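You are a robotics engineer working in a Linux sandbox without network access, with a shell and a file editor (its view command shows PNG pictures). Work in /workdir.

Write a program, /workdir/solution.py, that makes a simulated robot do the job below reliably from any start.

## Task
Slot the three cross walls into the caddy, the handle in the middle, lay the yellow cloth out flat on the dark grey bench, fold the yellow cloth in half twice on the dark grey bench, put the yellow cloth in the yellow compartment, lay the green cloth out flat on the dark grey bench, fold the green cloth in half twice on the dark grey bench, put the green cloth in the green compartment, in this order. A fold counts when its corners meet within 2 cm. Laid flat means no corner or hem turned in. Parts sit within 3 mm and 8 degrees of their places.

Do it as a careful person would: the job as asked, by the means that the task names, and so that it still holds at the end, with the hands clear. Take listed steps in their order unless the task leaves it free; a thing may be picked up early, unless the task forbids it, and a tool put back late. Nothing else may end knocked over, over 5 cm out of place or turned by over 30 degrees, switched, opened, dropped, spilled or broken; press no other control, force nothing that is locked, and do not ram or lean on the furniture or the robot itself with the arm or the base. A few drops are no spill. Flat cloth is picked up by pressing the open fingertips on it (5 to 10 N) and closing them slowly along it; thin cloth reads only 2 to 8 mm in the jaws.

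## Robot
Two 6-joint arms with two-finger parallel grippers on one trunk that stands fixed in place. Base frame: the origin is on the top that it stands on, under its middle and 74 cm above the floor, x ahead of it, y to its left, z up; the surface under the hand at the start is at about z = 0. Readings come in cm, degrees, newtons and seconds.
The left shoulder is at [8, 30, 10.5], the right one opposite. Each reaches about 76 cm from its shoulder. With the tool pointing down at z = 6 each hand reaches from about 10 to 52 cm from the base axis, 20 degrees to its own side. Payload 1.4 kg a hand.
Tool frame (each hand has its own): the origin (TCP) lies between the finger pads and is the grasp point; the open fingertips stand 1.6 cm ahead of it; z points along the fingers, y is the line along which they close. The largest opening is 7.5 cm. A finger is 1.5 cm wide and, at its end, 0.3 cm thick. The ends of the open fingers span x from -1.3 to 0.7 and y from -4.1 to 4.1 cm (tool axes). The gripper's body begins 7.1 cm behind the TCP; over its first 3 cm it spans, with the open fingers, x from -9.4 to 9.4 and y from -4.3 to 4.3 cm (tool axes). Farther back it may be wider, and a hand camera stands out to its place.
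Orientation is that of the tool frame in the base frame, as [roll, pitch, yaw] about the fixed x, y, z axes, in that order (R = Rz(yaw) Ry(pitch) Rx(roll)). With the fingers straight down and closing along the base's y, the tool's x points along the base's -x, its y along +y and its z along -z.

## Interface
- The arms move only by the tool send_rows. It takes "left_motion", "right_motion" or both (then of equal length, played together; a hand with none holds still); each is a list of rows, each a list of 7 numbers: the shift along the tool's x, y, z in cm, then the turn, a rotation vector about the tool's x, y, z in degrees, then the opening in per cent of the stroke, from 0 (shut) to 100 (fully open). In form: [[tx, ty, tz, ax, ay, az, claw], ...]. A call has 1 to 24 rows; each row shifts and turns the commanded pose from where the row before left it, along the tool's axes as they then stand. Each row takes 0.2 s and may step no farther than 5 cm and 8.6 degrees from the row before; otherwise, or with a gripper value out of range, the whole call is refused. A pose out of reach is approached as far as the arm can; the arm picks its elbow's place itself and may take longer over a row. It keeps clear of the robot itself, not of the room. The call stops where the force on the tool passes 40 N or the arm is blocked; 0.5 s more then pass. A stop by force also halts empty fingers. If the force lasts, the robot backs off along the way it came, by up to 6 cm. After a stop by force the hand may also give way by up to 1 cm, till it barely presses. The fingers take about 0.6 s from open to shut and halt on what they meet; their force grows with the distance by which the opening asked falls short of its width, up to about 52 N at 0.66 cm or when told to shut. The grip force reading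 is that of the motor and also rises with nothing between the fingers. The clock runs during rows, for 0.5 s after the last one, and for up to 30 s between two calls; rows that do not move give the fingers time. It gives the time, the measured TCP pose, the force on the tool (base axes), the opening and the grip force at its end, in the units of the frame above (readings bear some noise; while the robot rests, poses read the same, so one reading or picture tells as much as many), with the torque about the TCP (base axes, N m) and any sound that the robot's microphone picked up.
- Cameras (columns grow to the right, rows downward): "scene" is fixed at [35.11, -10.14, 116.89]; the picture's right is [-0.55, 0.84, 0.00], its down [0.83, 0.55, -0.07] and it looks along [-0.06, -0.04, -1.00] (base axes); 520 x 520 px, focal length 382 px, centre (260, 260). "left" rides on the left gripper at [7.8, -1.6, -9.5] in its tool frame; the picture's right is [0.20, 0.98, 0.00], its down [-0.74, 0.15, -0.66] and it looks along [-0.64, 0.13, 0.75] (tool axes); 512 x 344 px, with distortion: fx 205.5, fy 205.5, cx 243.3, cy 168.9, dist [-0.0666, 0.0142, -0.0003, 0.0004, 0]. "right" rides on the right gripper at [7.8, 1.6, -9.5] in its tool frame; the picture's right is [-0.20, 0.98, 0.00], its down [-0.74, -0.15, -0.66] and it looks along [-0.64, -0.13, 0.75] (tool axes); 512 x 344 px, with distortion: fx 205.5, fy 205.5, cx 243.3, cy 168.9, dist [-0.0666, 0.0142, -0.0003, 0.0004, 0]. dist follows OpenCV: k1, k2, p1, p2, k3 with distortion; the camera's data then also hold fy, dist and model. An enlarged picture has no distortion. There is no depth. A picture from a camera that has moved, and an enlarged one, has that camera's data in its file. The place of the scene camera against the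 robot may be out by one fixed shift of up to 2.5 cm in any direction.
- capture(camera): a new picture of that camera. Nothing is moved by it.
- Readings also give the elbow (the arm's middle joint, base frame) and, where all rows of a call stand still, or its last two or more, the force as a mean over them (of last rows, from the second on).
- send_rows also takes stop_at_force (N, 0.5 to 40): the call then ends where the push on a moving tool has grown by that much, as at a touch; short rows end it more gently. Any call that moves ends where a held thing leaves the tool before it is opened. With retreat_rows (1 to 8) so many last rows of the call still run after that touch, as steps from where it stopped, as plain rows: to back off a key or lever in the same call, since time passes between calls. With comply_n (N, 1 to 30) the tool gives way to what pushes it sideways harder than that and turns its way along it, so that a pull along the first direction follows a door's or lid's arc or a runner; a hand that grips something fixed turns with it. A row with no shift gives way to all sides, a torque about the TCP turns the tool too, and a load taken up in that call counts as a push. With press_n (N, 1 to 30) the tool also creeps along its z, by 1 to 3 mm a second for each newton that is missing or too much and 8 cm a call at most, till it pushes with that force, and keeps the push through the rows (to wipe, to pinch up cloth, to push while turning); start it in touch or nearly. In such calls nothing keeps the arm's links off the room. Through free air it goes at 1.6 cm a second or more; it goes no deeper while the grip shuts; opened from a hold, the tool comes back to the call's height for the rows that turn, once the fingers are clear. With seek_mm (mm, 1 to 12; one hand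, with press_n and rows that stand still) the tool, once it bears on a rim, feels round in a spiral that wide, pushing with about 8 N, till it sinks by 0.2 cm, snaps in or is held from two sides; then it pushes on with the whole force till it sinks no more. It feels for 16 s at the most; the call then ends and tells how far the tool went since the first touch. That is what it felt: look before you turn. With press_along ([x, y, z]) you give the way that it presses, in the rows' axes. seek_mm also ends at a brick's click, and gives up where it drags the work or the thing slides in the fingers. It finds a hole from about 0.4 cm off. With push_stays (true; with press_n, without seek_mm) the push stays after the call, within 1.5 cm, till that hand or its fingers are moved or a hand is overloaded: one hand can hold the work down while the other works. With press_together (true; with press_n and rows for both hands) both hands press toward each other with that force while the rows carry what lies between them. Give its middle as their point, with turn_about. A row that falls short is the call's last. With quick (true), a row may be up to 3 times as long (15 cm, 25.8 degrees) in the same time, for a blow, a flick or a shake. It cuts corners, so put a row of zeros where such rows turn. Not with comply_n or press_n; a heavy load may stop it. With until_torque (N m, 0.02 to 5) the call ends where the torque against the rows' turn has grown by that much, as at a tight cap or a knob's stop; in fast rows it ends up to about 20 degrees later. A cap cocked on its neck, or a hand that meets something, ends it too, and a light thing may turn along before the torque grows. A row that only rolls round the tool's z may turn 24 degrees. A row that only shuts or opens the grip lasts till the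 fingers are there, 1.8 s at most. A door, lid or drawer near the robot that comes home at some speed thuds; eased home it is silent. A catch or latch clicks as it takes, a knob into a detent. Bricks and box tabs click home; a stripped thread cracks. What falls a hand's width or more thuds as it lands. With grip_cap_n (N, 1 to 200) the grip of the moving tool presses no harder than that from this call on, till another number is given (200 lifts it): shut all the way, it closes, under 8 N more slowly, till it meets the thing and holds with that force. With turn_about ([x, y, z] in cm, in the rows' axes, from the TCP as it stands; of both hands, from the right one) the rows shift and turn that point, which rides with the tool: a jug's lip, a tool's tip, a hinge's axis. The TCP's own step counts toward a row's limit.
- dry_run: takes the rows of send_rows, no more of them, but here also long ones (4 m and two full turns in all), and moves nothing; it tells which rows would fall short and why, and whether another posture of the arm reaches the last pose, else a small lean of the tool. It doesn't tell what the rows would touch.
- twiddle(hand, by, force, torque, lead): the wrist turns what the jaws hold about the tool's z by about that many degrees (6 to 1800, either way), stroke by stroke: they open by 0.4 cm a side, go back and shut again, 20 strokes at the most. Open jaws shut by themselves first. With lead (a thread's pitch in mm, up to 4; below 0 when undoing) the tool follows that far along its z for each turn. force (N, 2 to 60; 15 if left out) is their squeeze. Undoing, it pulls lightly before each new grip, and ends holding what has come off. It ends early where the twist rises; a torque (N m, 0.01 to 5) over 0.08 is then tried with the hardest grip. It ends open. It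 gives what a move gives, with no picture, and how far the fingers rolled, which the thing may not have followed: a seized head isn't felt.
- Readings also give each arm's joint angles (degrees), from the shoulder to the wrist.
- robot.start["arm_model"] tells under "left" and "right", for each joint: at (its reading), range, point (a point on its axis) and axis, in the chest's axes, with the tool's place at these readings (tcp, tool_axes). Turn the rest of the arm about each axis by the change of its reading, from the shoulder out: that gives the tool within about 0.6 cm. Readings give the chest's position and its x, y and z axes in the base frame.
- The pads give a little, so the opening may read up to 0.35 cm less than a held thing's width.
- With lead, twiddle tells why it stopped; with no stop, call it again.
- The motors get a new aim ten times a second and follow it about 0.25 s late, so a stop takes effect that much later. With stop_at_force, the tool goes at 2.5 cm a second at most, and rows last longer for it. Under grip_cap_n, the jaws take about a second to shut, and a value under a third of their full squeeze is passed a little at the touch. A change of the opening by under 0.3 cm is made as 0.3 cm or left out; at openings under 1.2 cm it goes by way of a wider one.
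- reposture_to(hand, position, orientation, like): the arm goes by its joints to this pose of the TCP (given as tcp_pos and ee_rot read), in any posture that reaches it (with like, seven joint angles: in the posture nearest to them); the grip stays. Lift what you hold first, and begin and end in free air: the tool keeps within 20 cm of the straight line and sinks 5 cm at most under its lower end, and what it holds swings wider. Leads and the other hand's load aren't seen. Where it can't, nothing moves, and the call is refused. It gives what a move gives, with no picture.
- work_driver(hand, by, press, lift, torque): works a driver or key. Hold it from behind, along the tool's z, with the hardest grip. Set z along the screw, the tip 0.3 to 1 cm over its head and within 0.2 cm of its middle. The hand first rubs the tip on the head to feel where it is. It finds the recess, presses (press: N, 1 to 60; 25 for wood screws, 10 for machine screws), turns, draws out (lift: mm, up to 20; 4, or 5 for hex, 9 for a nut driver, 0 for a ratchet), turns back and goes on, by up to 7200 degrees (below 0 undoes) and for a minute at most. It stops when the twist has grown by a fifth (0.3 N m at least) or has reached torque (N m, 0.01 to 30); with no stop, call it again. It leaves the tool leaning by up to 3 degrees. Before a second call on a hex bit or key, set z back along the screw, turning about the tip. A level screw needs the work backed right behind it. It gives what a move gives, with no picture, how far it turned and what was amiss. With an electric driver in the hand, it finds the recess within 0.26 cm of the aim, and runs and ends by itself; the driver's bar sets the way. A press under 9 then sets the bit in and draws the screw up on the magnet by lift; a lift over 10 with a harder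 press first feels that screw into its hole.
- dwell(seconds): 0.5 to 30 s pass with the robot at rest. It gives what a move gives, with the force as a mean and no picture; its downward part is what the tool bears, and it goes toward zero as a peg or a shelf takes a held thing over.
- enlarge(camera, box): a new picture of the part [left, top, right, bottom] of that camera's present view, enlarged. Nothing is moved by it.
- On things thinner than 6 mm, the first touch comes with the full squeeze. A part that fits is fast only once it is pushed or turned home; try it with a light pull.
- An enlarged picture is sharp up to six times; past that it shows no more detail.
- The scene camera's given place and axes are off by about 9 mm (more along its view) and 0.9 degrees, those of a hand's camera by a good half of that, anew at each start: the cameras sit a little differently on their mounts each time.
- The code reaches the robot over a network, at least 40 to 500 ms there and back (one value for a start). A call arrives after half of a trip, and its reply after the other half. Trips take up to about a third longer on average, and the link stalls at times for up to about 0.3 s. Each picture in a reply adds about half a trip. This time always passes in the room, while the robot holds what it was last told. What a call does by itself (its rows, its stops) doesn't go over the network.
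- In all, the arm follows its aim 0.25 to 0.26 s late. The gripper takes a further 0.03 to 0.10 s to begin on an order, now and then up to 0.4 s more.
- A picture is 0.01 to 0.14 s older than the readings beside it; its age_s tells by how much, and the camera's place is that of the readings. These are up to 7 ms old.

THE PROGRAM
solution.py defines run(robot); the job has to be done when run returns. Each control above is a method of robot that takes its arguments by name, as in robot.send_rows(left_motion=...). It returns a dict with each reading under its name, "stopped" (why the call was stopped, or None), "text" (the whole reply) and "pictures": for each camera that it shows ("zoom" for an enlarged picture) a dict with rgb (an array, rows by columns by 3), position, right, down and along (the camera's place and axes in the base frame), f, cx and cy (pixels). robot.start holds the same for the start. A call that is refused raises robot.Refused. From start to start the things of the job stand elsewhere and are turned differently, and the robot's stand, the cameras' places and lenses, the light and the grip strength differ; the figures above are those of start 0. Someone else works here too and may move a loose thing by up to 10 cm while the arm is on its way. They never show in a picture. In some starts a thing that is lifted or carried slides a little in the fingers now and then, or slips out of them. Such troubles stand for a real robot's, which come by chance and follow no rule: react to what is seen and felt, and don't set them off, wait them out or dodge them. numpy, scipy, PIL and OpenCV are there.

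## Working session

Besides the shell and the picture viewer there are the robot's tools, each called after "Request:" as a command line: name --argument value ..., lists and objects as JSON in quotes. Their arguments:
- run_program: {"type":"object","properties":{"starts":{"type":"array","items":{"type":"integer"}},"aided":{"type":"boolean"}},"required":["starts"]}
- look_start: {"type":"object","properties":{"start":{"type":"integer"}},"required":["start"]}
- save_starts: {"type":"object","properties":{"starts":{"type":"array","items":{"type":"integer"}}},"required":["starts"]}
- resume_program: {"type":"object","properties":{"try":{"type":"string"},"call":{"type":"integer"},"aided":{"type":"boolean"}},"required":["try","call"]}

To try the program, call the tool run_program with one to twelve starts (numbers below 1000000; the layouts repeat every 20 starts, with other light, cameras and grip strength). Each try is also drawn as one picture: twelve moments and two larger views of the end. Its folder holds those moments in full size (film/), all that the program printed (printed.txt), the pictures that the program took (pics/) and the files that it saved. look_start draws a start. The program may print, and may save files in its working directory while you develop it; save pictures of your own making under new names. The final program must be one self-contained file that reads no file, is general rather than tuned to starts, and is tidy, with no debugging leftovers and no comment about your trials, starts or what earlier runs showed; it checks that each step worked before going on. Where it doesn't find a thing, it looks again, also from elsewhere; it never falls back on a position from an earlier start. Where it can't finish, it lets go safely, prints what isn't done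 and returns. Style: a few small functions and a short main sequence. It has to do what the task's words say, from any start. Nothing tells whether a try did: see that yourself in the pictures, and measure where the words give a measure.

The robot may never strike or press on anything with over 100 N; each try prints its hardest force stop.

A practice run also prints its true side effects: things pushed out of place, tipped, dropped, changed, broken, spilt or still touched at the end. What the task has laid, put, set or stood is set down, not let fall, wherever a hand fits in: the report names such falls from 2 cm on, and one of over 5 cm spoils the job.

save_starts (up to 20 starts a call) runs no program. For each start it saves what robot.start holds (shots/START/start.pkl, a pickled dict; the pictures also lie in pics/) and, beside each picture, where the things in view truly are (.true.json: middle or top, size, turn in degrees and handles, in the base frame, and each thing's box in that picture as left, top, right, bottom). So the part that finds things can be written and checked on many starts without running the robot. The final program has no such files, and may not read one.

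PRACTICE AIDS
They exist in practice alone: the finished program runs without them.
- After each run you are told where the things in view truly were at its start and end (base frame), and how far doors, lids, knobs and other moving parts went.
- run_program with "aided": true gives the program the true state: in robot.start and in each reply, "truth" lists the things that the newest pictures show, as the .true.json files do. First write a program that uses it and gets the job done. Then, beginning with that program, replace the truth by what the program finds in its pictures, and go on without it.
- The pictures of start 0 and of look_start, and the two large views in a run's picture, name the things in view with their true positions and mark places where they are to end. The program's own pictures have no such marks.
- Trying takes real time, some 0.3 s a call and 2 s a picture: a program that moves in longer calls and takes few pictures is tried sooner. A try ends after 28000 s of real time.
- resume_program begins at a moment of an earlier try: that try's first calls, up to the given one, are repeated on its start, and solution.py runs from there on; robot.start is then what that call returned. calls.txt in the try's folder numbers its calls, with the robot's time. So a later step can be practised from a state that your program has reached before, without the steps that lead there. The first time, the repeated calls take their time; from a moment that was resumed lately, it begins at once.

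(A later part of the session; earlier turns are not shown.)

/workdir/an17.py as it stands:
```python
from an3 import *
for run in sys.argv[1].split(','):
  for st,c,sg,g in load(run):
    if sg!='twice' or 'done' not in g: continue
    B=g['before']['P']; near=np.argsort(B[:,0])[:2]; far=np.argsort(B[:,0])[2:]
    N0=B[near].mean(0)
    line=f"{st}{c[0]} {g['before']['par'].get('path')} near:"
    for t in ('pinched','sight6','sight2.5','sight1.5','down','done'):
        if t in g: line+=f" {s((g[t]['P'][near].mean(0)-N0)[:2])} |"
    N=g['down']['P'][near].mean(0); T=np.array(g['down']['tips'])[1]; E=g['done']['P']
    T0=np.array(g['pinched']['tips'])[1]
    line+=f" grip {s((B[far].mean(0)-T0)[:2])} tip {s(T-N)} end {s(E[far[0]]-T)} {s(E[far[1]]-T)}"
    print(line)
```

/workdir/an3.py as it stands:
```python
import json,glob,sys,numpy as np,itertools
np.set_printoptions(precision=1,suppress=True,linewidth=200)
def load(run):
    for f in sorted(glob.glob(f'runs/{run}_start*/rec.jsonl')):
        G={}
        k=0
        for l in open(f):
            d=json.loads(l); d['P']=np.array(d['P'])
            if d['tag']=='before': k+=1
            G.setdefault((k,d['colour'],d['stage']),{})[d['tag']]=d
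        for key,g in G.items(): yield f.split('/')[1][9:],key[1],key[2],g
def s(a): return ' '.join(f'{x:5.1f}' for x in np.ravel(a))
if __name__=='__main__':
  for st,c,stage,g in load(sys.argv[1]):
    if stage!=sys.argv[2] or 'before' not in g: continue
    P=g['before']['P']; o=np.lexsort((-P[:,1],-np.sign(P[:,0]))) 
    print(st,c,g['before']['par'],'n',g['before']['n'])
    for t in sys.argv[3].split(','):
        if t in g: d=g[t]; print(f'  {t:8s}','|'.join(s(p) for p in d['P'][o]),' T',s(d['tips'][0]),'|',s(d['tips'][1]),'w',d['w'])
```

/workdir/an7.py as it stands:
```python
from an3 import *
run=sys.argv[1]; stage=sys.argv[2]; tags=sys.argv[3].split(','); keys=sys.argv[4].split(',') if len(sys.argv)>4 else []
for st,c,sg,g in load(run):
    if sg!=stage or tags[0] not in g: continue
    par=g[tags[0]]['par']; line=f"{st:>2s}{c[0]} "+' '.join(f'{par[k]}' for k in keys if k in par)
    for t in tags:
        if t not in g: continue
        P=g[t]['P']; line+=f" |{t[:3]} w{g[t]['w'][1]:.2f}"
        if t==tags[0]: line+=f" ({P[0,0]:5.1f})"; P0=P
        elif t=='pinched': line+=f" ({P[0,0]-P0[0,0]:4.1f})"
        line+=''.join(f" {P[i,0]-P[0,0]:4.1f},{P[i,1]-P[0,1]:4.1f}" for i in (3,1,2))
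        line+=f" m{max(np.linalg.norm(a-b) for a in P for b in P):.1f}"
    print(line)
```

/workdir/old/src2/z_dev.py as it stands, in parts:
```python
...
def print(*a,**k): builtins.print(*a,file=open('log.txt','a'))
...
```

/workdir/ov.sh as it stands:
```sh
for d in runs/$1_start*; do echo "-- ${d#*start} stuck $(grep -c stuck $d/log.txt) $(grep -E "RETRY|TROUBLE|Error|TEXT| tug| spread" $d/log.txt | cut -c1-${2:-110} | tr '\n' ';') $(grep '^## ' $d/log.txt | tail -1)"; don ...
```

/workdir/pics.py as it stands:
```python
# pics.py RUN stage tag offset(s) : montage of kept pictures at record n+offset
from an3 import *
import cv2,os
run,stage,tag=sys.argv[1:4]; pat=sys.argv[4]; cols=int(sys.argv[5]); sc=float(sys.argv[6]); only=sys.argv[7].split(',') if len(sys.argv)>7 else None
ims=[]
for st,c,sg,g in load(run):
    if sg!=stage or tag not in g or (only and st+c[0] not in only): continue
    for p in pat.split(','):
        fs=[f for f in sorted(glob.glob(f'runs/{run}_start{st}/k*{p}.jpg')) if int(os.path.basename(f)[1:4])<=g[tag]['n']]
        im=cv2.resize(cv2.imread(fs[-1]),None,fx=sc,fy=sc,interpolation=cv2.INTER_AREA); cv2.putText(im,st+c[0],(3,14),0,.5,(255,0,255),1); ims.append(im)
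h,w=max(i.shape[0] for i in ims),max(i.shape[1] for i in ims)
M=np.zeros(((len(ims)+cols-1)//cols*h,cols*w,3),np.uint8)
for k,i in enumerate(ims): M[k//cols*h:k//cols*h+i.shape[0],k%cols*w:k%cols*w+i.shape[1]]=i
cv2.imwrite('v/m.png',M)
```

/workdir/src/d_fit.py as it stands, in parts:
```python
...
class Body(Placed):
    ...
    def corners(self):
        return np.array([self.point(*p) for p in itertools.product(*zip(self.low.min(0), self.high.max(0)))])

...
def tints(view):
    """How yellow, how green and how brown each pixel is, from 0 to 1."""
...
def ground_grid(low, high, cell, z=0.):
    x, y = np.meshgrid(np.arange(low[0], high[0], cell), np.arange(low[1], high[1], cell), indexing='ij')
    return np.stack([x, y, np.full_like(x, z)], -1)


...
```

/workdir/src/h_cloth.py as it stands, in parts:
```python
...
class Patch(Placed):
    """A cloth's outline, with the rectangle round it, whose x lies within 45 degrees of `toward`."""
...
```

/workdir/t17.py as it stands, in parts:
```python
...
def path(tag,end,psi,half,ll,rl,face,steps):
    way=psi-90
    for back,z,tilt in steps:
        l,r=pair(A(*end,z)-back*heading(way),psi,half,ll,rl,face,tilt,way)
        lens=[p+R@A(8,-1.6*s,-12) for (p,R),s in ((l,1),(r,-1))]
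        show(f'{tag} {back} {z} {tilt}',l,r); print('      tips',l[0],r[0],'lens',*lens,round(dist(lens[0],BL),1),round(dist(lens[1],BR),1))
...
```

View /workdir/v/m.png

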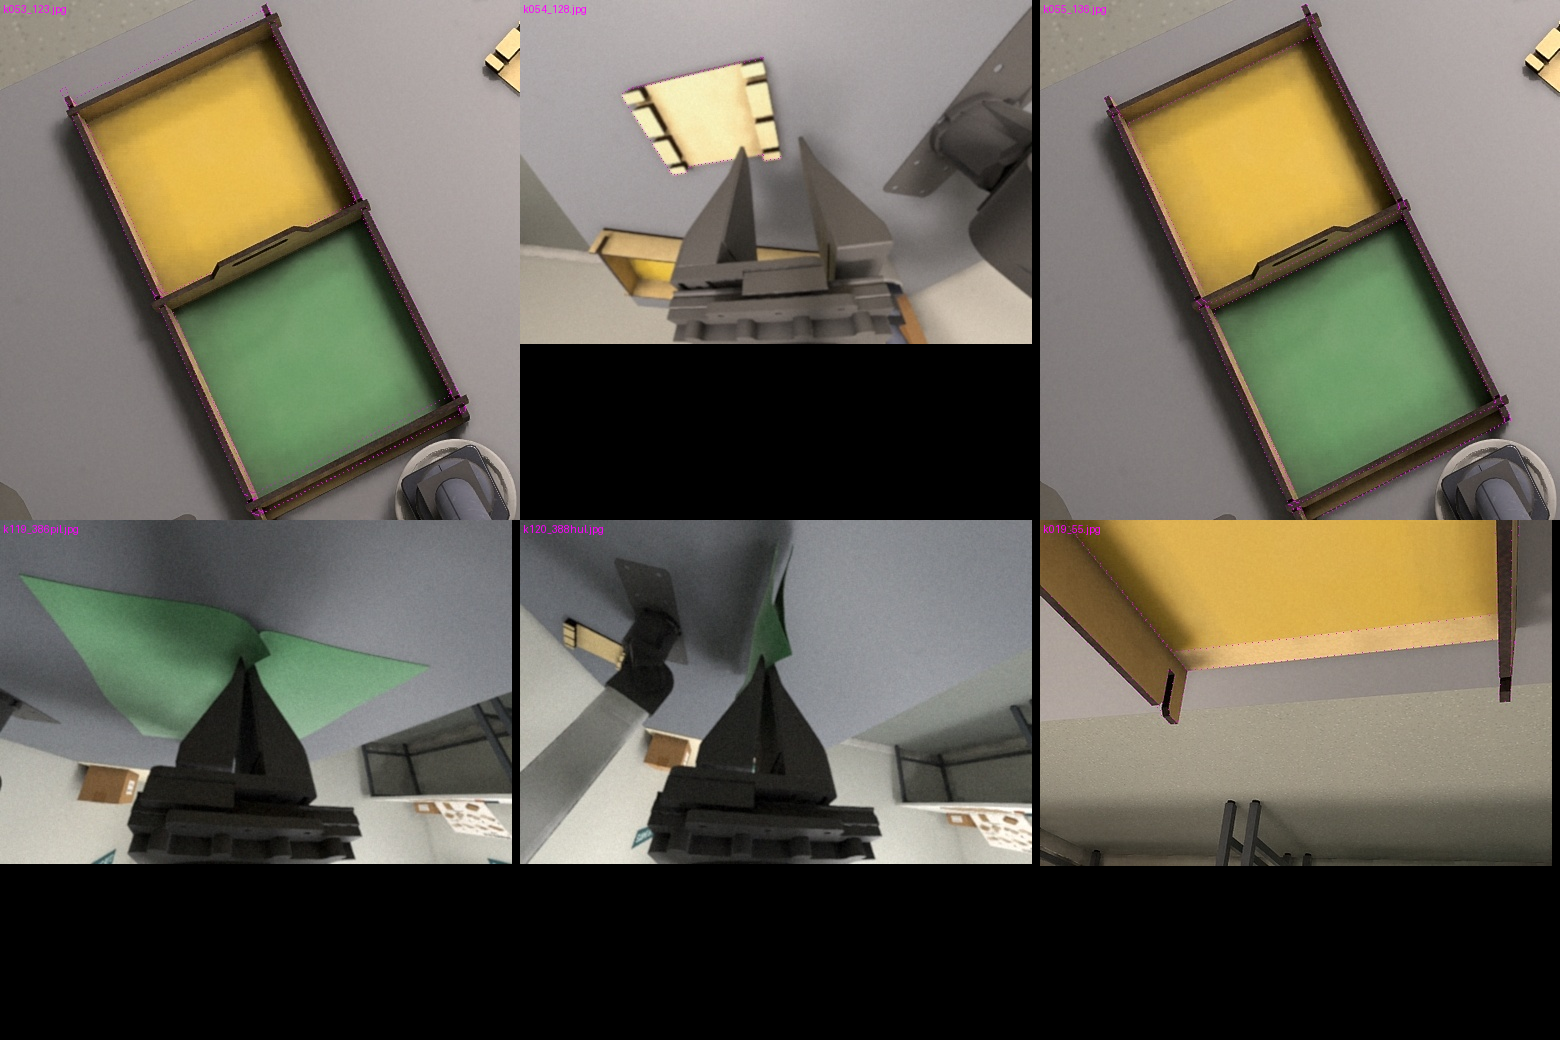

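View /workdir/runs/080_start163/film.png

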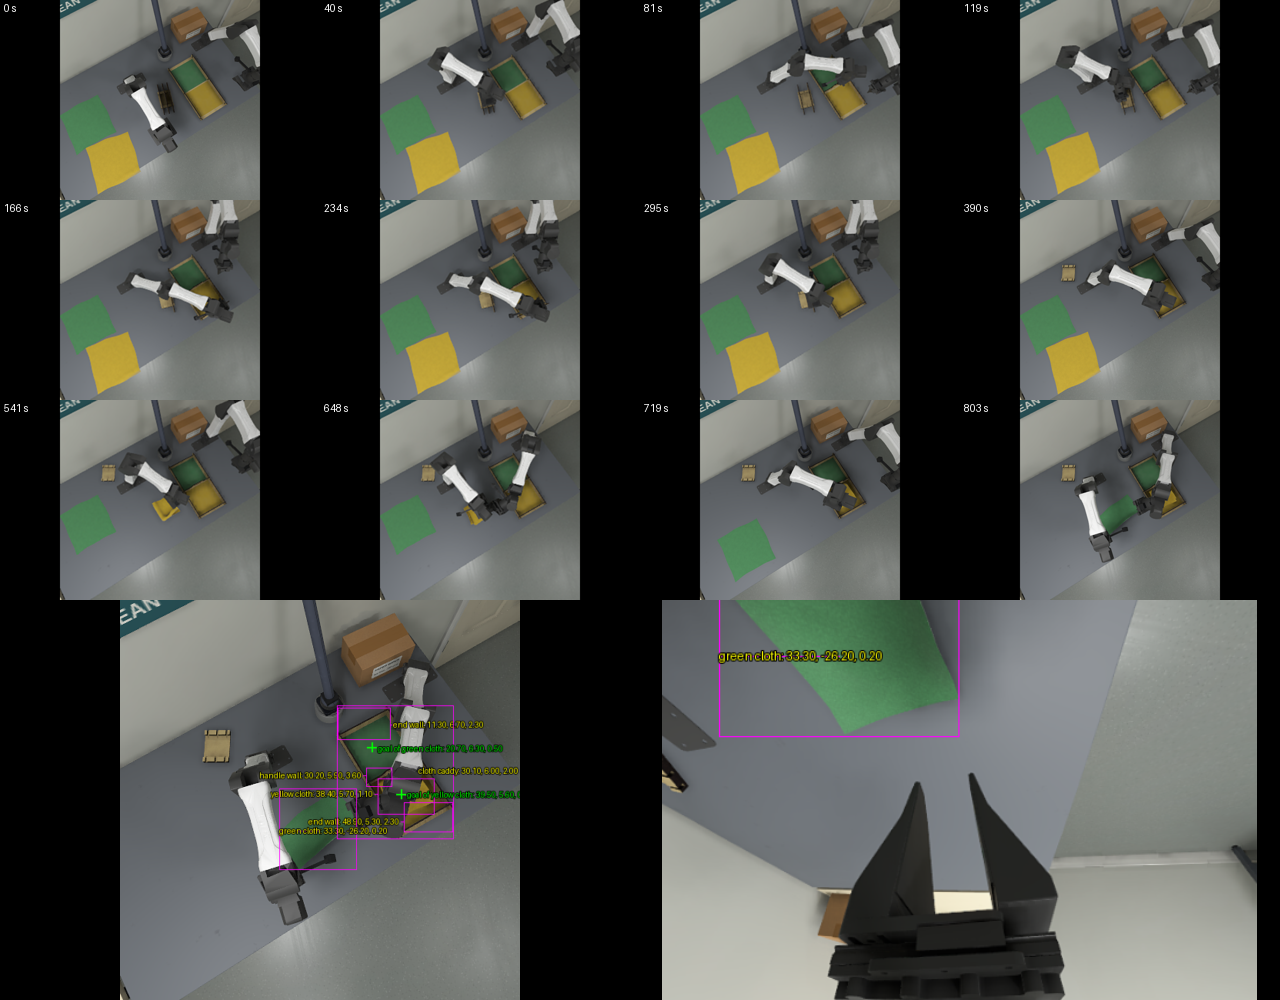

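```bash
cd /workdir; grep SHIFT runs/080_start163/log.txt; python3 - <<'E'
from an3 import *
import cv2,os,re
ims=[]
for run,only in (('079','132y,132g,133y,134g'),('080','153y,153g,144g,146y')):
  for st,c,sg,g in load(run):
    if sg!='once' or 'before' not in g: continue
    if st+c[0] not in only: continue
    fs=[f for f in sorted(glob.glob(f'runs/{run}_start{st}/k*c.jpg')) if int(os.path.basename(f)[1:4])<=g['before']['n']]
    im=cv2.imread(fs[-1])[40:-40,40:-40]; im=cv2.resize(im,None,fx=1.4,fy=1.4); cv2.putText(im,st+c[0],(3,14),0,.5,(255,0,255),1); ims.append(im)
cv2.imwrite('v/m.png',np.vstack([np.hstack(ims[:4]),np.hstack(ims[4:])]))
E
```

```text
   SHIFT cloth caddy [31.   5.5 90. ] [30.7  6.3 89. ] call 116
   SHIFT cloth caddy [30.7  6.3 89. ] [30.3  6.  88. ] call 155
   SHIFT wall rest [ 27.4 -16.2  72. ] [ 27.6 -15.6  72. ] call 175
   SHIFT wall rest [ 27.6 -15.6  72. ] [  -8.4  -39.9 -121. ] call 210
```

View /workdir/v/m.png

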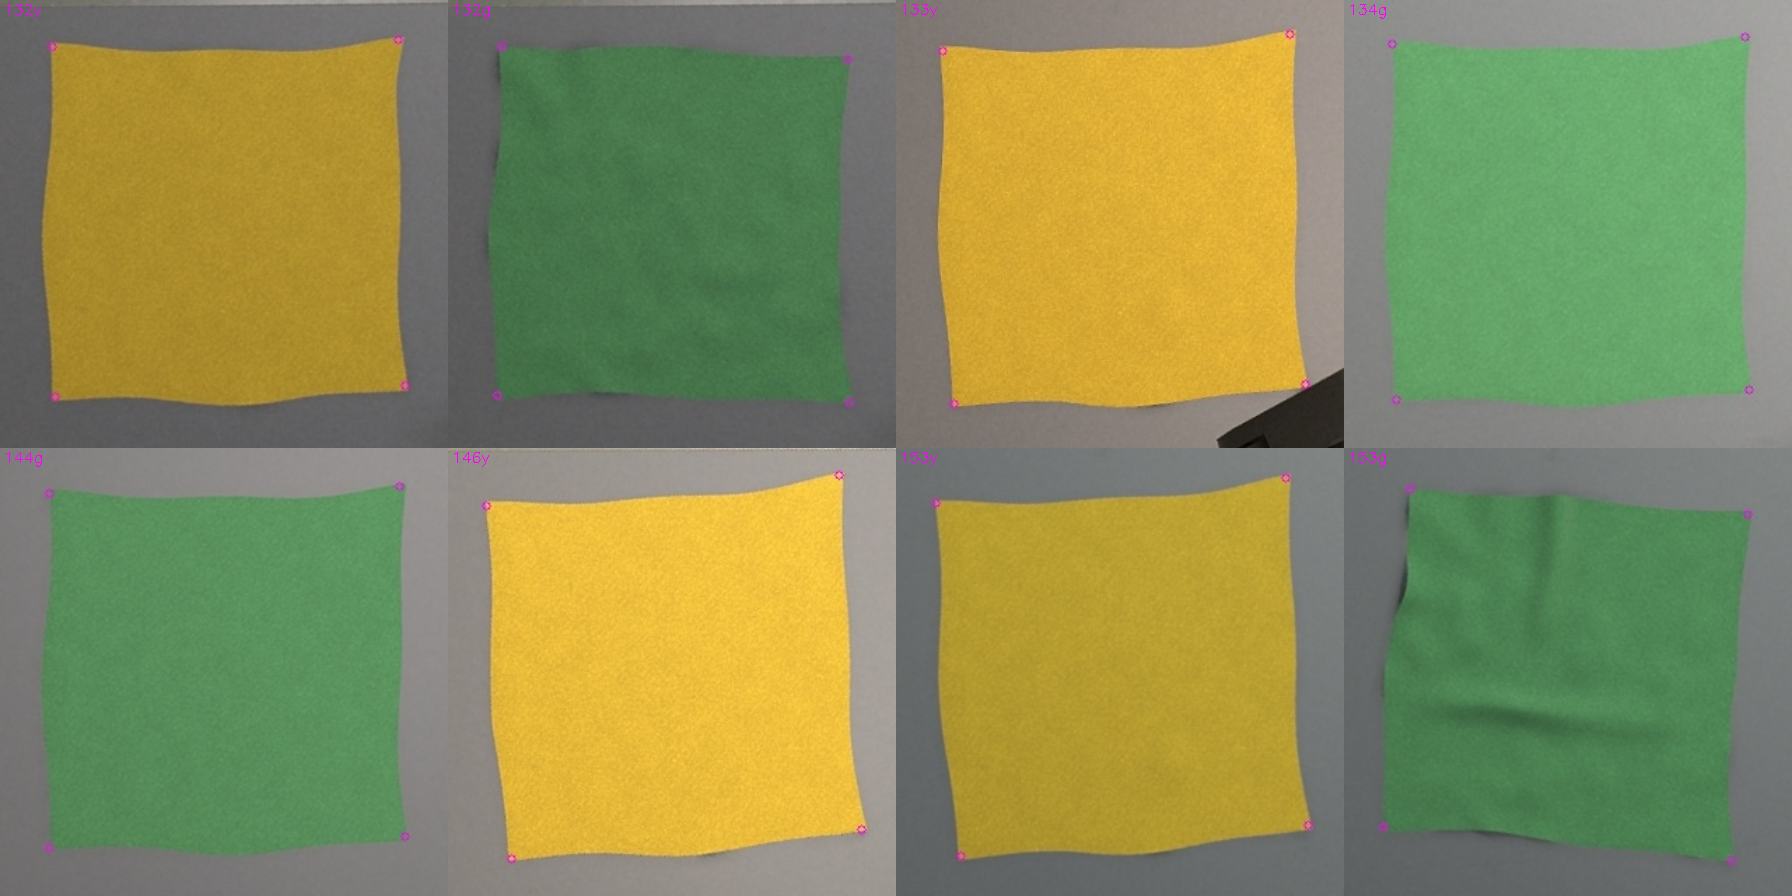

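```bash
cd /workdir; sed -n '/^def take_end/,/^def blade/p' runs/074_start112/solution.py | head -40; python3 an7.py 074 twice before,pinched,down,done pin; bash ov.sh 074; python3 an12.py 2>&1 | head -3; cat an12.py
```

```text
def take_end(cell, colour, patch, inset, depth):
    """Pinch up both layers at the strip's far end, while the left hand holds its middle down; gives the right hand's pose."""
    left, right, way, inward = *cell.arms, -patch.axes[:, 1], -patch.axes[:, 0]
    if PAR['pin']: pin(left, left.reaching(patch.corners[0] + inset * inward + 14 * way + .1 * UP, (35, 0, 0)), force=PAR['pin'])
    try:
        return take_hems(cell, colour, {right: (patch.corners[0], tool(patch.angle + 180, 5))}, way, inset, depth,
                         force=11, least=.28, stack=.15)[right]
    finally:
        if PAR['pin']: unpin(left, left.reaching(at(left.base + 30 * heading(-55), 14), (15, 0, 0)))


def fold_twice(cell, colour, patch):
    """Turn the strip, take its far end near the two corners, carry it over and lay it on the near end."""
    arm, depth, inset = cell.right, 4.3, 4.
    place = at([arm.base[0] + 26.5, cell.caddy.origin[1] - 21.5])
    for attempt in itertools.count():
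        patch = bring(cell, colour, patch, place, -90)
        DEV['F'] = (patch.origin, patch.angle + 90)  # dev
        try:
            start, axes = take_end(cell, colour, patch, inset, depth)
            break
        except Lost:
            note('RETRY twice')  # dev
            if attempt == 3:
                raise
            patch = see_cloth(cell, colour, place, -90)
    way, inward = -patch.axes[:, 1], -patch.axes[:, 0]
    hem = patch.corners[3] + inset * inward
    run = dist(start, hem) - depth - .6
    rise = [(run * (1 - np.cos(np.pi * part)) / 2, .42 * run * np.sin(np.pi * part), 18 * part) for part in (.14, .28, .4, .5)]
    haul(along({arm: (start, axes)}, way, *rise), step=1.4)
    for doubt, steps in ((6, ((-depth - 6.5, 6.5, 18), (-depth - 4, 4, 18))), (2.5, ())):
        with contextlib.suppress(Lost):
            hem = sight_hem(cell, look(arm), colour, hem - inset * inward, way, inward, inset, doubt)
        if steps:
            haul(along({arm: (hem, axes)}, way, *steps), step=1.2)
    lay_hems({arm: (hem + .45 * inward, axes)}, way, depth - 1.7)
    corner = {arm: (hem + (1.5 - inset) * inward, axes)}
    drive(along(corner, way, (-7, 4.5, 0), (-7, 1.5, 0)), step=1.5)
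    iron(corner, way)
103y 6 |bef w4.99 (-14.5)  2.8, 2.1 28.1,-0.1 28.7, 0.8 m28.7
105y 0 |bef w4.99 (-14.3)  0.3, 0.8 28.0, 0.3 27.9, 0.5 m28.0 |pin w0.31 ( 0.6) -0.2, 1.3 25.5, 1.3 24.2, 1.0 m25.8 |dow w0.31  0.1, 1.3  5.8, 0.4  5.3, 0.2 m6.6 |don w3.04  0.2, 1.4  0.3, 0.3  1.7, 0.0 m2.2
105g 0 |bef w4.96 (-14.4)  0.5, 0.7 28.2, 0.2 28.1, 0.7 m28.2 |pin w0.34 ( 0.6)  0.1, 1.0 25.1, 0.9 24.3, 1.1 m25.1 |dow w0.34  0.3, 1.0  4.5, 0.8  3.9, 1.0 m4.9 |don w2.98  0.3, 0.9 -0.6, 0.5  0.4, 0.7 m1.6
106y 6 |bef w4.94 (-14.5)  0.4, 0.9 28.2, 0.6 28.0, 0.9 m28.2 |pin w0.42 ( 0.6) -0.1, 1.1 26.5, 2.3 26.7, 2.6 m26.8
110y 6 |bef w4.99 (-14.4)  0.5, 0.7 28.2, 0.2 28.3, 0.6 m28.3 |pin w0.32 ( 0.2)  0.4, 0.8 25.8, 0.5 24.8, 0.7 m25.8
112y 6 |bef w4.99 (-13.5)  0.7, 0.4 27.6, 0.6 28.1, 1.3 m28.1 |pin w0.32 ( 0.2)  0.5, 0.5 26.0, 1.1 24.7, 1.2 m26.0
113y 0 |bef w5.01 (-15.2)  0.5, 0.8 28.0,-0.3 28.1, 0.0 m28.1 |pin w0.34 ( 0.8)  0.3, 0.9 26.0, 0.6 24.5, 0.5 m26.0 |dow w0.31  0.6, 0.7  5.6, 0.9  4.8, 0.8 m6.4 |don w3.05  0.5, 0.8 -0.5, 0.6  0.6, 0.5 m1.6
113g 0 |bef w4.98 (-14.4) 27.9, 0.1  0.4, 0.0 28.4,-0.1 m28.4 |pin w0.48 ( 0.5) 24.9, 0.4  0.5, 0.0 24.9, 0.1 m24.9 |dow w0.45  3.8, 0.8  0.4, 0.1  3.5, 0.6 m4.0 |don w3.02 -0.2, 0.3  0.4, 0.1 -1.0, 1.0 m1.7
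114y 0 |bef w4.97 (-14.5)  0.3, 0.7 28.1, 0.3 28.2, 0.6 m28.2 |pin w0.34 ( 0.7)  0.2, 0.8 25.1, 1.2 24.3, 1.2 m25.1 |dow w0.33  0.3, 0.7  5.5, 0.7  4.8, 0.7 m5.8 |don w3.02  0.4, 0.7  0.2, 0.5  1.3, 0.6 m1.8
114g 6 |bef w5.01 (-14.1)  0.2, 0.9 28.2, 0.6 28.0, 0.7 m28.2 |pin w0.42 ( 0.5) -0.2, 1.2 26.3, 2.4 26.6, 2.7 m26.8
115y 6 |bef w5.01 (-13.7)  0.2, 1.1 28.2, 1.0 28.0, 1.4 m28.2 |pin w0.28 ( 0.5) -0.3, 1.3 26.3, 2.6 26.0, 2.7 m26.6
116y 6 |bef w4.92 (-14.2)  0.5, 0.7 28.2, 0.2 28.3, 0.5 m28.3 |pin w0.53 ( 0.2)  0.3, 0.8 26.2, 0.8 25.3, 0.9 m26.2
117y 6 |bef w4.99 (-14.3)  0.4, 0.7 28.2, 0.2 28.1, 0.4 m28.2 |pin w0.34 ( 0.8) -0.4, 1.2 24.3, 1.0 23.4, 1.0 m24.7
118y 6 |bef w5.00 (-14.4)  0.4, 0.8 28.2, 0.3 28.2, 0.7 m28.2 |pin w0.32 ( 0.2)  0.2, 1.0 25.9, 0.8 24.5, 0.8 m25.9
119y 0 |bef w4.94 (-14.3)  0.2, 1.0 28.1, 0.4 28.0, 0.6 m28.1 |pin w0.55 ( 1.3) -0.6, 2.1 24.3, 2.4 23.6, 2.1 m24.9 |dow w0.53 -0.3, 2.0  3.1, 2.7  2.6, 2.5 m4.6 |don w2.98 -0.3, 2.0 -2.2, 2.9 -0.9, 2.5 m3.7
119g 6 |bef w4.99 (-14.4)  0.4, 0.8 28.2, 0.2 28.3, 0.7 m28.3 |pin w0.34 ( 0.8) -0.4, 1.3 24.2, 1.2 23.5, 1.6 m24.6
-- 103 stuck 0    TEXT 218 ['left hand out of reach, approached as far as the arm can: row 2 (row 2: the arm would meet the o;TROUBLE a pose was out of reach Traceback (most recent call last):;   TEXT 225 ['left hand out of reach, approached as far as the arm can: row 1 (row 1: the arm would meet the o;    note('TROUBLE',e,traceback.format_exc()); cell.let_go(); return; ## yellowonce call 160 t=291.3
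-- 105 stuck 0  ## end call 436 t=765.4
-- 106 stuck 1    TEXT 211 ['left hand out of reach, approached as far as the arm can: row 2 (row 2: the arm would meet the o;TROUBLE a pose was out of reach Traceback (most recent call last):;   TEXT 219 ['left hand out of reach, approached as far as the arm can: row 1 (row 1: the arm would meet the o;    note('TROUBLE',e,traceback.format_exc()); cell.let_go(); return; ## yellowonce call 174 t=358.5
-- 110 stuck 1    TEXT 227 ['left hand out of reach, approached as far as the arm can: row 1 (row 1: the arm would meet the o;TROUBLE a pose was out of reach Traceback (most recent call last):;   TEXT 235 ['left hand out of reach, approached as far as the arm can: row 1 (row 1: the arm would meet the o;    note('TROUBLE',e,traceback.format_exc()); cell.let_go(); return; ## yellowonce call 172 t=289.3
-- 112 stuck 2  tug [ 47.35 -39.     0.  ];   TEXT 277 ['left hand out of reach, approached as far as the arm can: row 2 (row 2: the arm would meet the o;TROUBLE a pose was out of reach Traceback (most recent call last):;   TEXT 285 ['left hand out of reach, approached as far as the arm can: row 2 (row 2: the arm would meet the o;    note('TROUBLE',e,traceback.format_exc()); cell.let_go(); return; ## yellowonce call 237 t=413.9
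-- 113 stuck 1 RETRY seat_wall Lost('a part is not where it was'); tug [ 45.95 -40.4    0.  ]; tug [ 46.55 -39.2    0.  ]; ## end call 563 t=1216.1
-- 114 stuck 3    TEXT 409 ['left hand out of reach, approached as far as the arm can: row 2 (row 2: the arm would meet the o;TROUBLE a pose was out of reach Traceback (most recent call last):;   TEXT 417 ['left hand out of reach, approached as far as the arm can: row 2 (row 2: the arm would meet the o;    note('TROUBLE',e,traceback.format_exc()); cell.let_go(); return; ## greenonce call 368 t=625.0
-- 115 stuck 0    TEXT 199 ['left hand out of reach, approached as far as the arm can: row 3 (row 3: the arm would meet the o;TROUBLE a pose was out of reach Traceback (most recent call last):;   TEXT 202 ['left hand out of reach, approached as far as the arm can: row 1 (row 1: the arm would meet the o;   TEXT 208 ['left hand out of reach, approached as far as the arm can: row 1 (row 1: the arm would meet the o;    note('TROUBLE',e,traceback.format_exc()); cell.let_go(); return; ## yellowonce call 159 t=271.8
-- 116 stuck 0    TEXT 204 ['left hand out of reach, approached as far as the arm can: row 2 (row 2: the arm would meet the o;TROUBLE a pose was out of reach Traceback (most recent call last):;   TEXT 212 ['left hand out of reach, approached as far as the arm can: row 1 (row 1: the arm would meet the o;    note('TROUBLE',e,traceback.format_exc()); cell.let_go(); return; ## yellowonce call 148 t=259.5
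-- 117 stuck 0    TEXT 188 ['left hand out of reach, approached as far as the arm can: row 2 (row 2: the arm would meet the o;TROUBLE a pose was out of reach Traceback (most recent call last):;   TEXT 191 ['left hand out of reach, approached as far as the arm can: row 1 (row 1: the arm would meet the o;   TEXT 197 ['left hand out of reach, approached as far as the arm can: row 1 (row 1: the arm would meet the o;    note('TROUBLE',e,traceback.format_exc()); cell.let_go(); return; ## yellowonce call 149 t=334.1
-- 118 stuck 0    TEXT 208 ['left hand out of reach, approached as far as the arm can: row 2 (row 2: the arm would meet the o;TROUBLE a pose was out of reach Traceback (most recent call last):;   TEXT 216 ['left hand out of reach, approached as far as the arm can: row 1 (row 1: the arm would meet the o;    note('TROUBLE',e,traceback.format_exc()); cell.let_go(); return; ## yellowonce call 154 t=306.1
-- 119 stuck 0    TEXT 356 ['left hand out of reach, approached as far as the arm can: row 2 (row 2: the arm would meet the o;TROUBLE a pose was out of reach Traceback (most recent call last):;   TEXT 364 ['left hand out of reach, approached as far as the arm can: row 1 (row 1: the arm would meet the o;    note('TROUBLE',e,traceback.format_exc()); cell.let_go(); return; ## greenonce call 306 t=644.4
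Traceback (most recent call last):
  File "/workdir/an12.py", line 3, in <module>
    for run in sys.argv[1].split(','):
from an3 import *
rows=[]
for run in sys.argv[1].split(','):
  for st,c,sg,g in load(run):
    if sg!='twice' or 'pinched' not in g: continue
    B,P=g['before']['P'],g['pinched']['P']; T=np.array(g['pinched']['tips'])[1]
    far=np.argsort(-B[:,0])[:2]; near=np.argsort(B[:,0])[:2]
    if np.linalg.norm(B[far[0]]-B[far[1]])>1 or set(far)!={1,2}: continue
    d=P-B
    rows.append((B[far,0].mean()-T[0],f"{run} {st:>3s}{c[0]} {list(g['before']['par'].values())} depth {B[1,0]-T[0]:.2f} {B[2,0]-T[0]:.2f} inset {T[1]-B[1,1]:.1f} w {g['pinched']['w'][1]:.2f} near top {s(d[0,:2])} bot {s(d[3,:2])} | far top {s(d[1])} bot {s(d[2])}"))
for _,l in sorted(rows): print(l)
```

```bash
cd /workdir; cat src/[a-y]_*.py > lib.py; python3 - <<'E'
from lib import *
from an3 import load
import glob,os
class V: pass
out={0:[],1:[]}
for run in ('072','074','075','079','080'):
  for st,c,sg,g in load(run):
    if sg!='once' or 'before' not in g: continue
    fs=[f for f in sorted(glob.glob(f'runs/{run}_start{st}/k*c.jpg')) if int(os.path.basename(f)[1:4])<=g['before']['n']]
    v=V(); v.rgb=cv2.imread(fs[-1])[::-1,::-1,::-1].copy()
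    m=tints(v)[c]; m=cv2.resize(np.float32(m),(220,220),interpolation=cv2.INTER_AREA)>.5
    m=ndimage.binary_closing(m,iterations=1); lab,_=ndimage.label(ndimage.binary_opening(m,iterations=2)); m=ndimage.binary_fill_holes(lab==1+np.bincount(lab.ravel())[1:].argmax())
    p=Patch(ground_grid((-22,-22),(21.99,21.99),.2),m,0)
    bow=(p.points.mean(0)-p.corners.mean(0))@p.axes
    k=int(c=='green' and int(st)%20 in (12,13)); out[k].append(bow[:2])
    if k: print(run,st,bow.round(2))
B=np.array(out[0]); print(len(B),B.mean(0),B.std(0),B.min(0),B.max(0))
E
```

```text
074 113 [0.1 0.4 0. ]
079 132 [0.1 0.5 0. ]
080 153 [0.  0.3 0. ]
83 [-0.4  0.3] [0. 0.] [-0.5  0.2] [-0.3  0.4]
```

```bash
cd /workdir; python3 an17.py 079,074 | cut -c1-200; sed -n '/^def iron/,/^def trail/p' old/src15/h_cloth.py
```

```text
132y None near:   0.3  -0.2 |  -1.4   0.1 |  -1.7   0.1 | grip   3.6  -3.8 tip   4.3   4.5   1.4 end  -4.7  -3.6  -0.7  -3.4  -3.4  -0.2
132g None near:   0.5  -0.1 |  -1.0  -0.6 |  -2.3  -0.1 | grip   3.4  -3.6 tip   4.0   5.0   1.2 end  -2.8  -2.7   0.7  -5.0  -3.5  -0.7
133y None near:   0.2   0.0 |  -0.2   0.1 |  -0.3   0.2 | grip   3.3  -3.9 tip   2.9   4.2   1.5 end  -4.1  -4.1  -0.6  -3.1  -3.7   0.2
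134y None near:   1.3  -1.1 |   0.7  -1.0 |   0.6  -1.0 | grip   3.8  -4.2 tip   2.9   5.4   1.6 end  -3.4  -3.9  -0.7  -4.9  -3.5  -0.7
134g None near:   0.3  -0.1 |   0.1  -0.2 |   0.1  -0.1 | grip   3.4  -4.0 tip   3.0   4.0   1.6 end  -4.4  -3.9  -1.0  -3.4  -3.6  -0.3
135y None near:   0.8  -0.3 |   0.1  -0.1 |   0.0  -0.1 | grip   3.7  -4.6 tip   2.9   4.3   1.4 end  -3.1  -4.8  -1.0  -4.4  -4.5  -1.0
135g None near:   0.8  -0.3 |   0.1  -0.1 |   0.1  -0.1 | grip   4.9  -4.3 tip   1.6   4.5   1.6 end  -2.0  -4.2  -1.4  -3.4  -4.4  -1.4
136y None near:   0.1  -0.1 |  -0.4   0.1 |  -0.4   0.1 | grip   3.6  -3.7 tip   2.9   4.0   1.4 end  -4.1  -3.7  -0.5  -3.4  -3.4  -0.3
136g None near:   0.3  -0.2 |  -0.8   0.0 |  -0.8   0.0 | grip   4.4  -3.8 tip   2.6   4.0   1.4 end  -3.6  -3.5  -0.3  -2.6  -3.5   0.0
137y None near:  -0.0  -0.1 |  -1.5   0.3 |  -1.6   0.4 | grip   3.8  -3.7 tip   4.7   3.4   1.5 end  -3.7  -3.6  -0.5  -4.6  -3.4  -0.5
137g None near:   0.3  -0.5 |  -0.8  -0.4 |  -0.9  -0.3 | grip   4.2  -3.7 tip   3.5   3.9   1.5 end  -4.5  -3.8  -0.6  -3.1  -3.8   0.0
138y None near:   0.3  -0.1 |  -0.9   0.1 |  -1.0   0.2 | grip   3.9  -4.1 tip   3.3   4.0   1.4 end  -3.4  -4.2  -1.0  -4.3  -4.2  -0.9
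138g None near:   1.2  -1.0 |   0.2  -0.9 |   0.1  -0.8 | grip   3.8  -3.8 tip   2.2   5.3   1.5 end  -3.4  -3.1  -0.1  -5.1  -2.9  -0.7
139y None near:   0.2  -0.0 |  -1.0   0.1 |  -1.1   0.1 | grip   4.1  -4.0 tip   3.1   4.2   1.4 end  -4.1  -4.0  -0.6  -3.1  -3.7   0.2
139g None near:   0.6  -0.5 |  -1.7  -0.5 |  -1.7  -0.5 | grip   6.2  -4.2 tip   3.9   4.1   1.9 end  -6.1  -4.7  -1.8  -6.8  -4.7  -1.9
141y None near:   0.2  -0.2 |  -0.6   0.0 |  -0.6   0.0 | grip   3.6  -4.2 tip   3.6   4.1   1.4 end  -4.6  -3.6  -1.0  -3.4  -4.0  -0.6
141g None near:   1.0  -1.0 |  -0.7  -1.8 |  -0.8  -1.8 | grip   3.7  -3.9 tip   3.1   5.9   1.5 end  -3.4  -3.3  -0.4  -4.9  -3.2  -0.9
142y None near:   0.4  -0.2 |  -0.5   0.1 |  -0.5   0.1 | grip   3.7  -3.6 tip   3.1   3.6   1.5 end  -4.1  -3.7  -0.6  -3.4  -3.4  -0.3
142g None near:   0.2  -0.1 |  -0.1   0.0 |  -0.2   0.0 | grip   3.9  -3.6 tip   2.8   4.1   1.6 end  -3.0  -3.6  -0.0  -4.1  -3.8  -0.8
105y None near:   0.3  -0.3 |  -1.8   0.2 |  -1.9   0.3 | grip   3.9  -3.9 tip   4.6   3.3   1.3 end  -3.2  -3.8  -0.3  -4.6  -3.6  -0.8
105g None near:   0.4  -0.1 |  -0.5  -0.0 |  -0.6   0.0 | grip   3.9  -3.7 tip   3.2   3.8   1.4 end  -3.1  -3.5   0.0  -4.1  -3.7  -0.6
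113y None near:   0.7  -0.3 |   0.0  -0.2 |  -0.0  -0.2 | grip   2.6  -3.7 tip   4.3   3.7   1.6 end  -5.2  -3.5  -0.9  -4.1  -3.5  -0.1
113g None near:   0.6  -0.2 |   0.4  -0.2 |  -0.5   0.0 | grip   3.6  -3.7 tip   3.1   4.5   1.4 end  -4.4  -4.0  -0.7  -5.3  -3.3  -1.4
114y None near:   0.6  -0.2 |  -0.9   0.1 |  -1.0   0.1 | grip   3.5  -4.3 tip   4.4   4.2   1.3 end  -4.5  -4.1  -1.0  -3.4  -4.0  -0.2
119y None near:   1.0  -0.8 |   0.6  -0.8 |   0.6  -0.8 | grip   3.9  -3.9 tip   2.3   5.3   1.4 end  -3.0  -3.8  -0.3  -4.3  -3.3  -0.9
def iron(hems, way):
    """Sweep a finger of each hand out to a pose on the hem, low enough to unroll it, and press it flat."""
    drive(along(hems, way, (-1.5, 1.5, -5), (.2, 1.5, -5)), step=.7)
    drive(along(hems, way, (.8, .6, -5), (.8, .3, -5)), step=.3)
    bear(hems, PRESS)
    send({arm: [arm.row(inverse(arm.base, *arm.command))] * 5 for arm in hems})
    bear(hems, 0)
    drive(along(hems, way, (.8, 4.5, -5)), step=1.5)


def lay_hems(hems, way, depth, tilt=18):
    """Lower the held hems, so that each comes to lie at its pose, let them go and smooth them out."""
    haul(along(hems, way, (-depth - 2, 2.5, tilt), (-depth, 1.5, tilt)), step=1.)
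    tr('down', hems)  # dev
    drive(along(hems, way, (1 - depth, 1.8, tilt, 3)), grip=.8)
    iron(hems, way)
    tr('ironed')  # dev


def trail(patch, grip, path):
```

```bash
cd /workdir; python3 - <<'E'
from an3 import *
for run in ('079','080'):
  for st,c,sg,g in load(run):
    if sg=='twice' and 'done' in g: print(run,st,c,'F2 z',s(g['done']['P'][:,2]),'top',g['done']['top'],end=' | ')
    if sg=='in' and 'done' in g: print('before',s(g['before']['P'][:,2]),'end',s(g['done']['P'][:,2]),'top',g['done']['top'])
E
python3 pics.py 079 in under unl 4 0.9 133y,134g,136y,137g,139y,142g,138y,135y
```

```text
079 132 yellow F2 z   0.2   0.9   1.4   0.1 top 1.8 | before   0.2   0.8   1.3   0.1 end   0.7   1.2   1.9   0.6 top 2.2
079 132 green F2 z   0.1   0.2   0.7   2.1 top 5.0 | before   0.1   0.2   0.9   1.8 end   0.1   0.2   0.9   1.7 top 4.0
before   0.1   0.2   0.9   1.7 end   0.1   0.2   0.8   1.6 top 3.8
before   0.1   0.2   0.8   1.5 end   0.1   0.2   0.6   1.4 top 3.6
079 133 yellow F2 z   0.2   1.0   1.8   0.1 top 2.2 | before   0.2   0.9   1.8   0.1 end   0.7   1.2   2.0   0.6 top 2.3
079 134 yellow F2 z   0.1   1.0   1.0   0.1 top 3.5 | before   0.1   0.9   1.0   0.1 end   0.7   1.7   1.6   0.6 top 3.0
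079 134 green F2 z   0.2   0.7   1.4   0.1 top 2.0 | before   0.2   0.7   1.4   0.1 end   0.7   1.2   1.8   0.6 top 2.2
079 135 yellow F2 z   0.2   0.5   0.5   0.1 top 2.3 | before   0.2   0.5   0.5   0.1 end   0.7   0.8   0.9   0.6 top 2.5
079 135 green F2 z   0.2   0.3   0.4   0.1 top 2.0 | before   0.2   0.3   0.4   0.1 end   0.7   0.7   1.0   0.6 top 2.2
079 136 yellow F2 z   0.2   1.1   1.3   0.1 top 2.1 | before   0.2   1.1   1.3   0.1 end   0.8   1.3   1.8   0.6 top 2.3
079 136 green F2 z   0.2   1.3   1.6   0.1 top 2.1 | before   0.2   1.3   1.6   0.1 end   0.7   1.3   1.9   0.6 top 2.2
079 137 yellow F2 z   0.2   1.1   1.1   0.1 top 1.9 | before   0.2   1.0   1.1   0.1 end   0.7   1.4   1.3   0.6 top 2.1
079 137 green F2 z   0.2   1.0   1.6   0.1 top 2.2 | before   0.2   0.9   1.5   0.1 end   0.7   1.4   1.9   0.6 top 2.5
079 138 yellow F2 z   0.2   0.7   0.6   0.1 top 2.4 | before   0.2   0.6   0.6   0.1 end   0.7   0.9   1.3   0.6 top 2.3
079 138 green F2 z   0.2   0.9   1.5   0.1 top 2.1 | before   0.2   0.8   1.4   0.1 end   0.2   1.3   1.4   0.1 top 2.1
before   0.2   1.3   1.4   0.1 end   0.2   1.3   1.4   0.1 top 2.2
before   0.2   1.3   1.4   0.1 end   0.2   1.5   1.4   0.1 top 2.2
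079 139 yellow F2 z   0.2   0.9   1.7   0.1 top 2.2 | before   0.2   0.9   1.7   0.1 end   0.8   1.3   2.1   0.6 top 2.3
079 139 green F2 z   0.1   0.1   0.2   0.1 top 3.0 | before   0.1   0.1   0.2   0.1 end   0.1   0.1   0.2   0.1 top 1.9
before   0.1   0.1   0.2   0.1 end   0.1   0.1   0.2   0.1 top 2.0
before   0.1   0.1   0.2   0.1 end   0.1   0.1   0.2   0.1 top 2.1
079 141 yellow F2 z   0.2   0.5   0.9   0.1 top 2.2 | before   0.2   0.5   0.9   0.1 end   0.7   0.8   1.2   0.6 top 2.2
079 141 green F2 z   0.1   0.7   1.2   0.1 top 3.5 | before   0.1   0.7   1.3   0.1 end   0.6   1.3   1.9   0.6 top 2.6
079 142 yellow F2 z   0.2   1.0   1.3   0.1 top 2.3 | before   0.2   0.9   1.3   0.1 end   0.7   1.0   1.6   0.6 top 2.3
079 142 green F2 z   0.2   0.9   1.7   0.1 top 2.0 | before   0.2   0.9   1.7   0.1 end   0.7   1.3   2.1   0.6 top 2.3
080 144 yellow F2 z   1.5   0.1   0.2   0.5 top 4.0 | before   1.4   0.1   0.2   0.5 end   1.7   0.6   0.7   1.2 top 3.3
080 144 green F2 z   0.8   0.1   0.1   0.7 top 3.4 | before   1.2   0.1   0.2   0.8 end   1.6   0.6   0.7   1.2 top 3.5
080 145 yellow F2 z   1.5   0.1   0.2   0.6 top 4.2 | before   1.4   0.1   0.1   0.5 end   2.0   0.6   0.7   1.0 top 4.0
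080 145 green F2 z   1.4   0.1   0.1   0.9 top 3.5 | before   1.2   0.1   0.1   0.9 end   1.7   0.6   0.7   1.3 top 2.5
080 146 yellow F2 z   1.6   0.1   0.2   1.0 top 3.2 | before   1.6   0.1   0.2   0.9 end   2.1   0.6   0.7   1.3 top 2.6
080 146 green F2 z   1.3   0.1   0.1   0.9 top 2.7 | before   1.2   0.1   0.2   0.8 end   1.7   0.6   0.7   1.5 top 2.7
080 147 yellow F2 z   1.0   0.1   0.1   0.4 top 3.9 | before   0.9   0.1   0.1   0.5 end   1.7   0.6   0.7   1.1 top 2.7
080 147 green F2 z   1.3   0.1   0.1   0.8 top 2.3 | before   1.2   0.1   0.1   0.7 end   1.7   0.6   0.7   1.4 top 2.7
080 148 yellow F2 z   1.5   0.1   0.1   1.1 top 2.3 | before   1.5   0.1   0.1   1.0 end   1.5   0.1   0.1   1.0 top 2.0
before   1.5   0.1   0.1   1.0 end   1.9   0.6   0.7   1.1 top 2.5
080 148 green F2 z   1.2   0.1   0.1   1.3 top 4.1 | before   1.1   0.1   0.1   1.3 end   1.5   0.6   0.7   1.8 top 2.6
080 149 yellow F2 z   1.4   0.1   0.1   0.5 top 3.5 | before   1.3   0.1   0.1   0.4 end   1.9   0.6   1.3   0.9 top 2.7
080 149 green F2 z   1.2   0.1   0.1   0.6 top 3.6 | before   1.1   0.1   0.1   0.7 end   1.6   0.6   0.6   1.2 top 2.6
080 150 yellow F2 z   1.3   0.1   0.2   0.3 top 4.0 | before   0.9   0.1   0.2   0.1 end   1.6   0.6   0.7   0.9 top 2.8
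080 150 green F2 z   1.6   0.1   0.1   1.1 top 3.4 | before   1.7   0.1   0.1   1.1 end   1.8   0.6   0.7   1.5 top 3.4
080 151 yellow F2 z   1.7   0.1   0.2   1.1 top 4.1 | before   1.2   0.1   0.2   0.7 end   1.9   0.6   1.0   1.2 top 3.2
080 151 green F2 z   1.1   0.1   0.1   0.9 top 3.6 | before   1.1   0.1   0.1   0.8 end   1.6   0.6   0.7   1.6 top 2.8
080 153 yellow F2 z   1.2   0.1   0.1   1.1 top 3.1 | before   1.1   0.1   0.1   1.1 end   1.5   0.6   0.6   1.7 top 3.2
080 153 green F2 z   0.1   0.7   0.1   0.2 top 3.7 | before   0.1   0.4   0.1   0.2 end   0.1   0.4   0.1   0.2 top 3.0
before   0.1   0.4   0.1   0.2 end   2.0   0.9   0.6   0.7 top 3.4
080 163 yellow F2 z   2.0   0.1   0.2   1.1 top 4.0 | before   2.2   0.1   0.2   0.9 end   2.1   0.6   0.7   1.5 top 3.6
```

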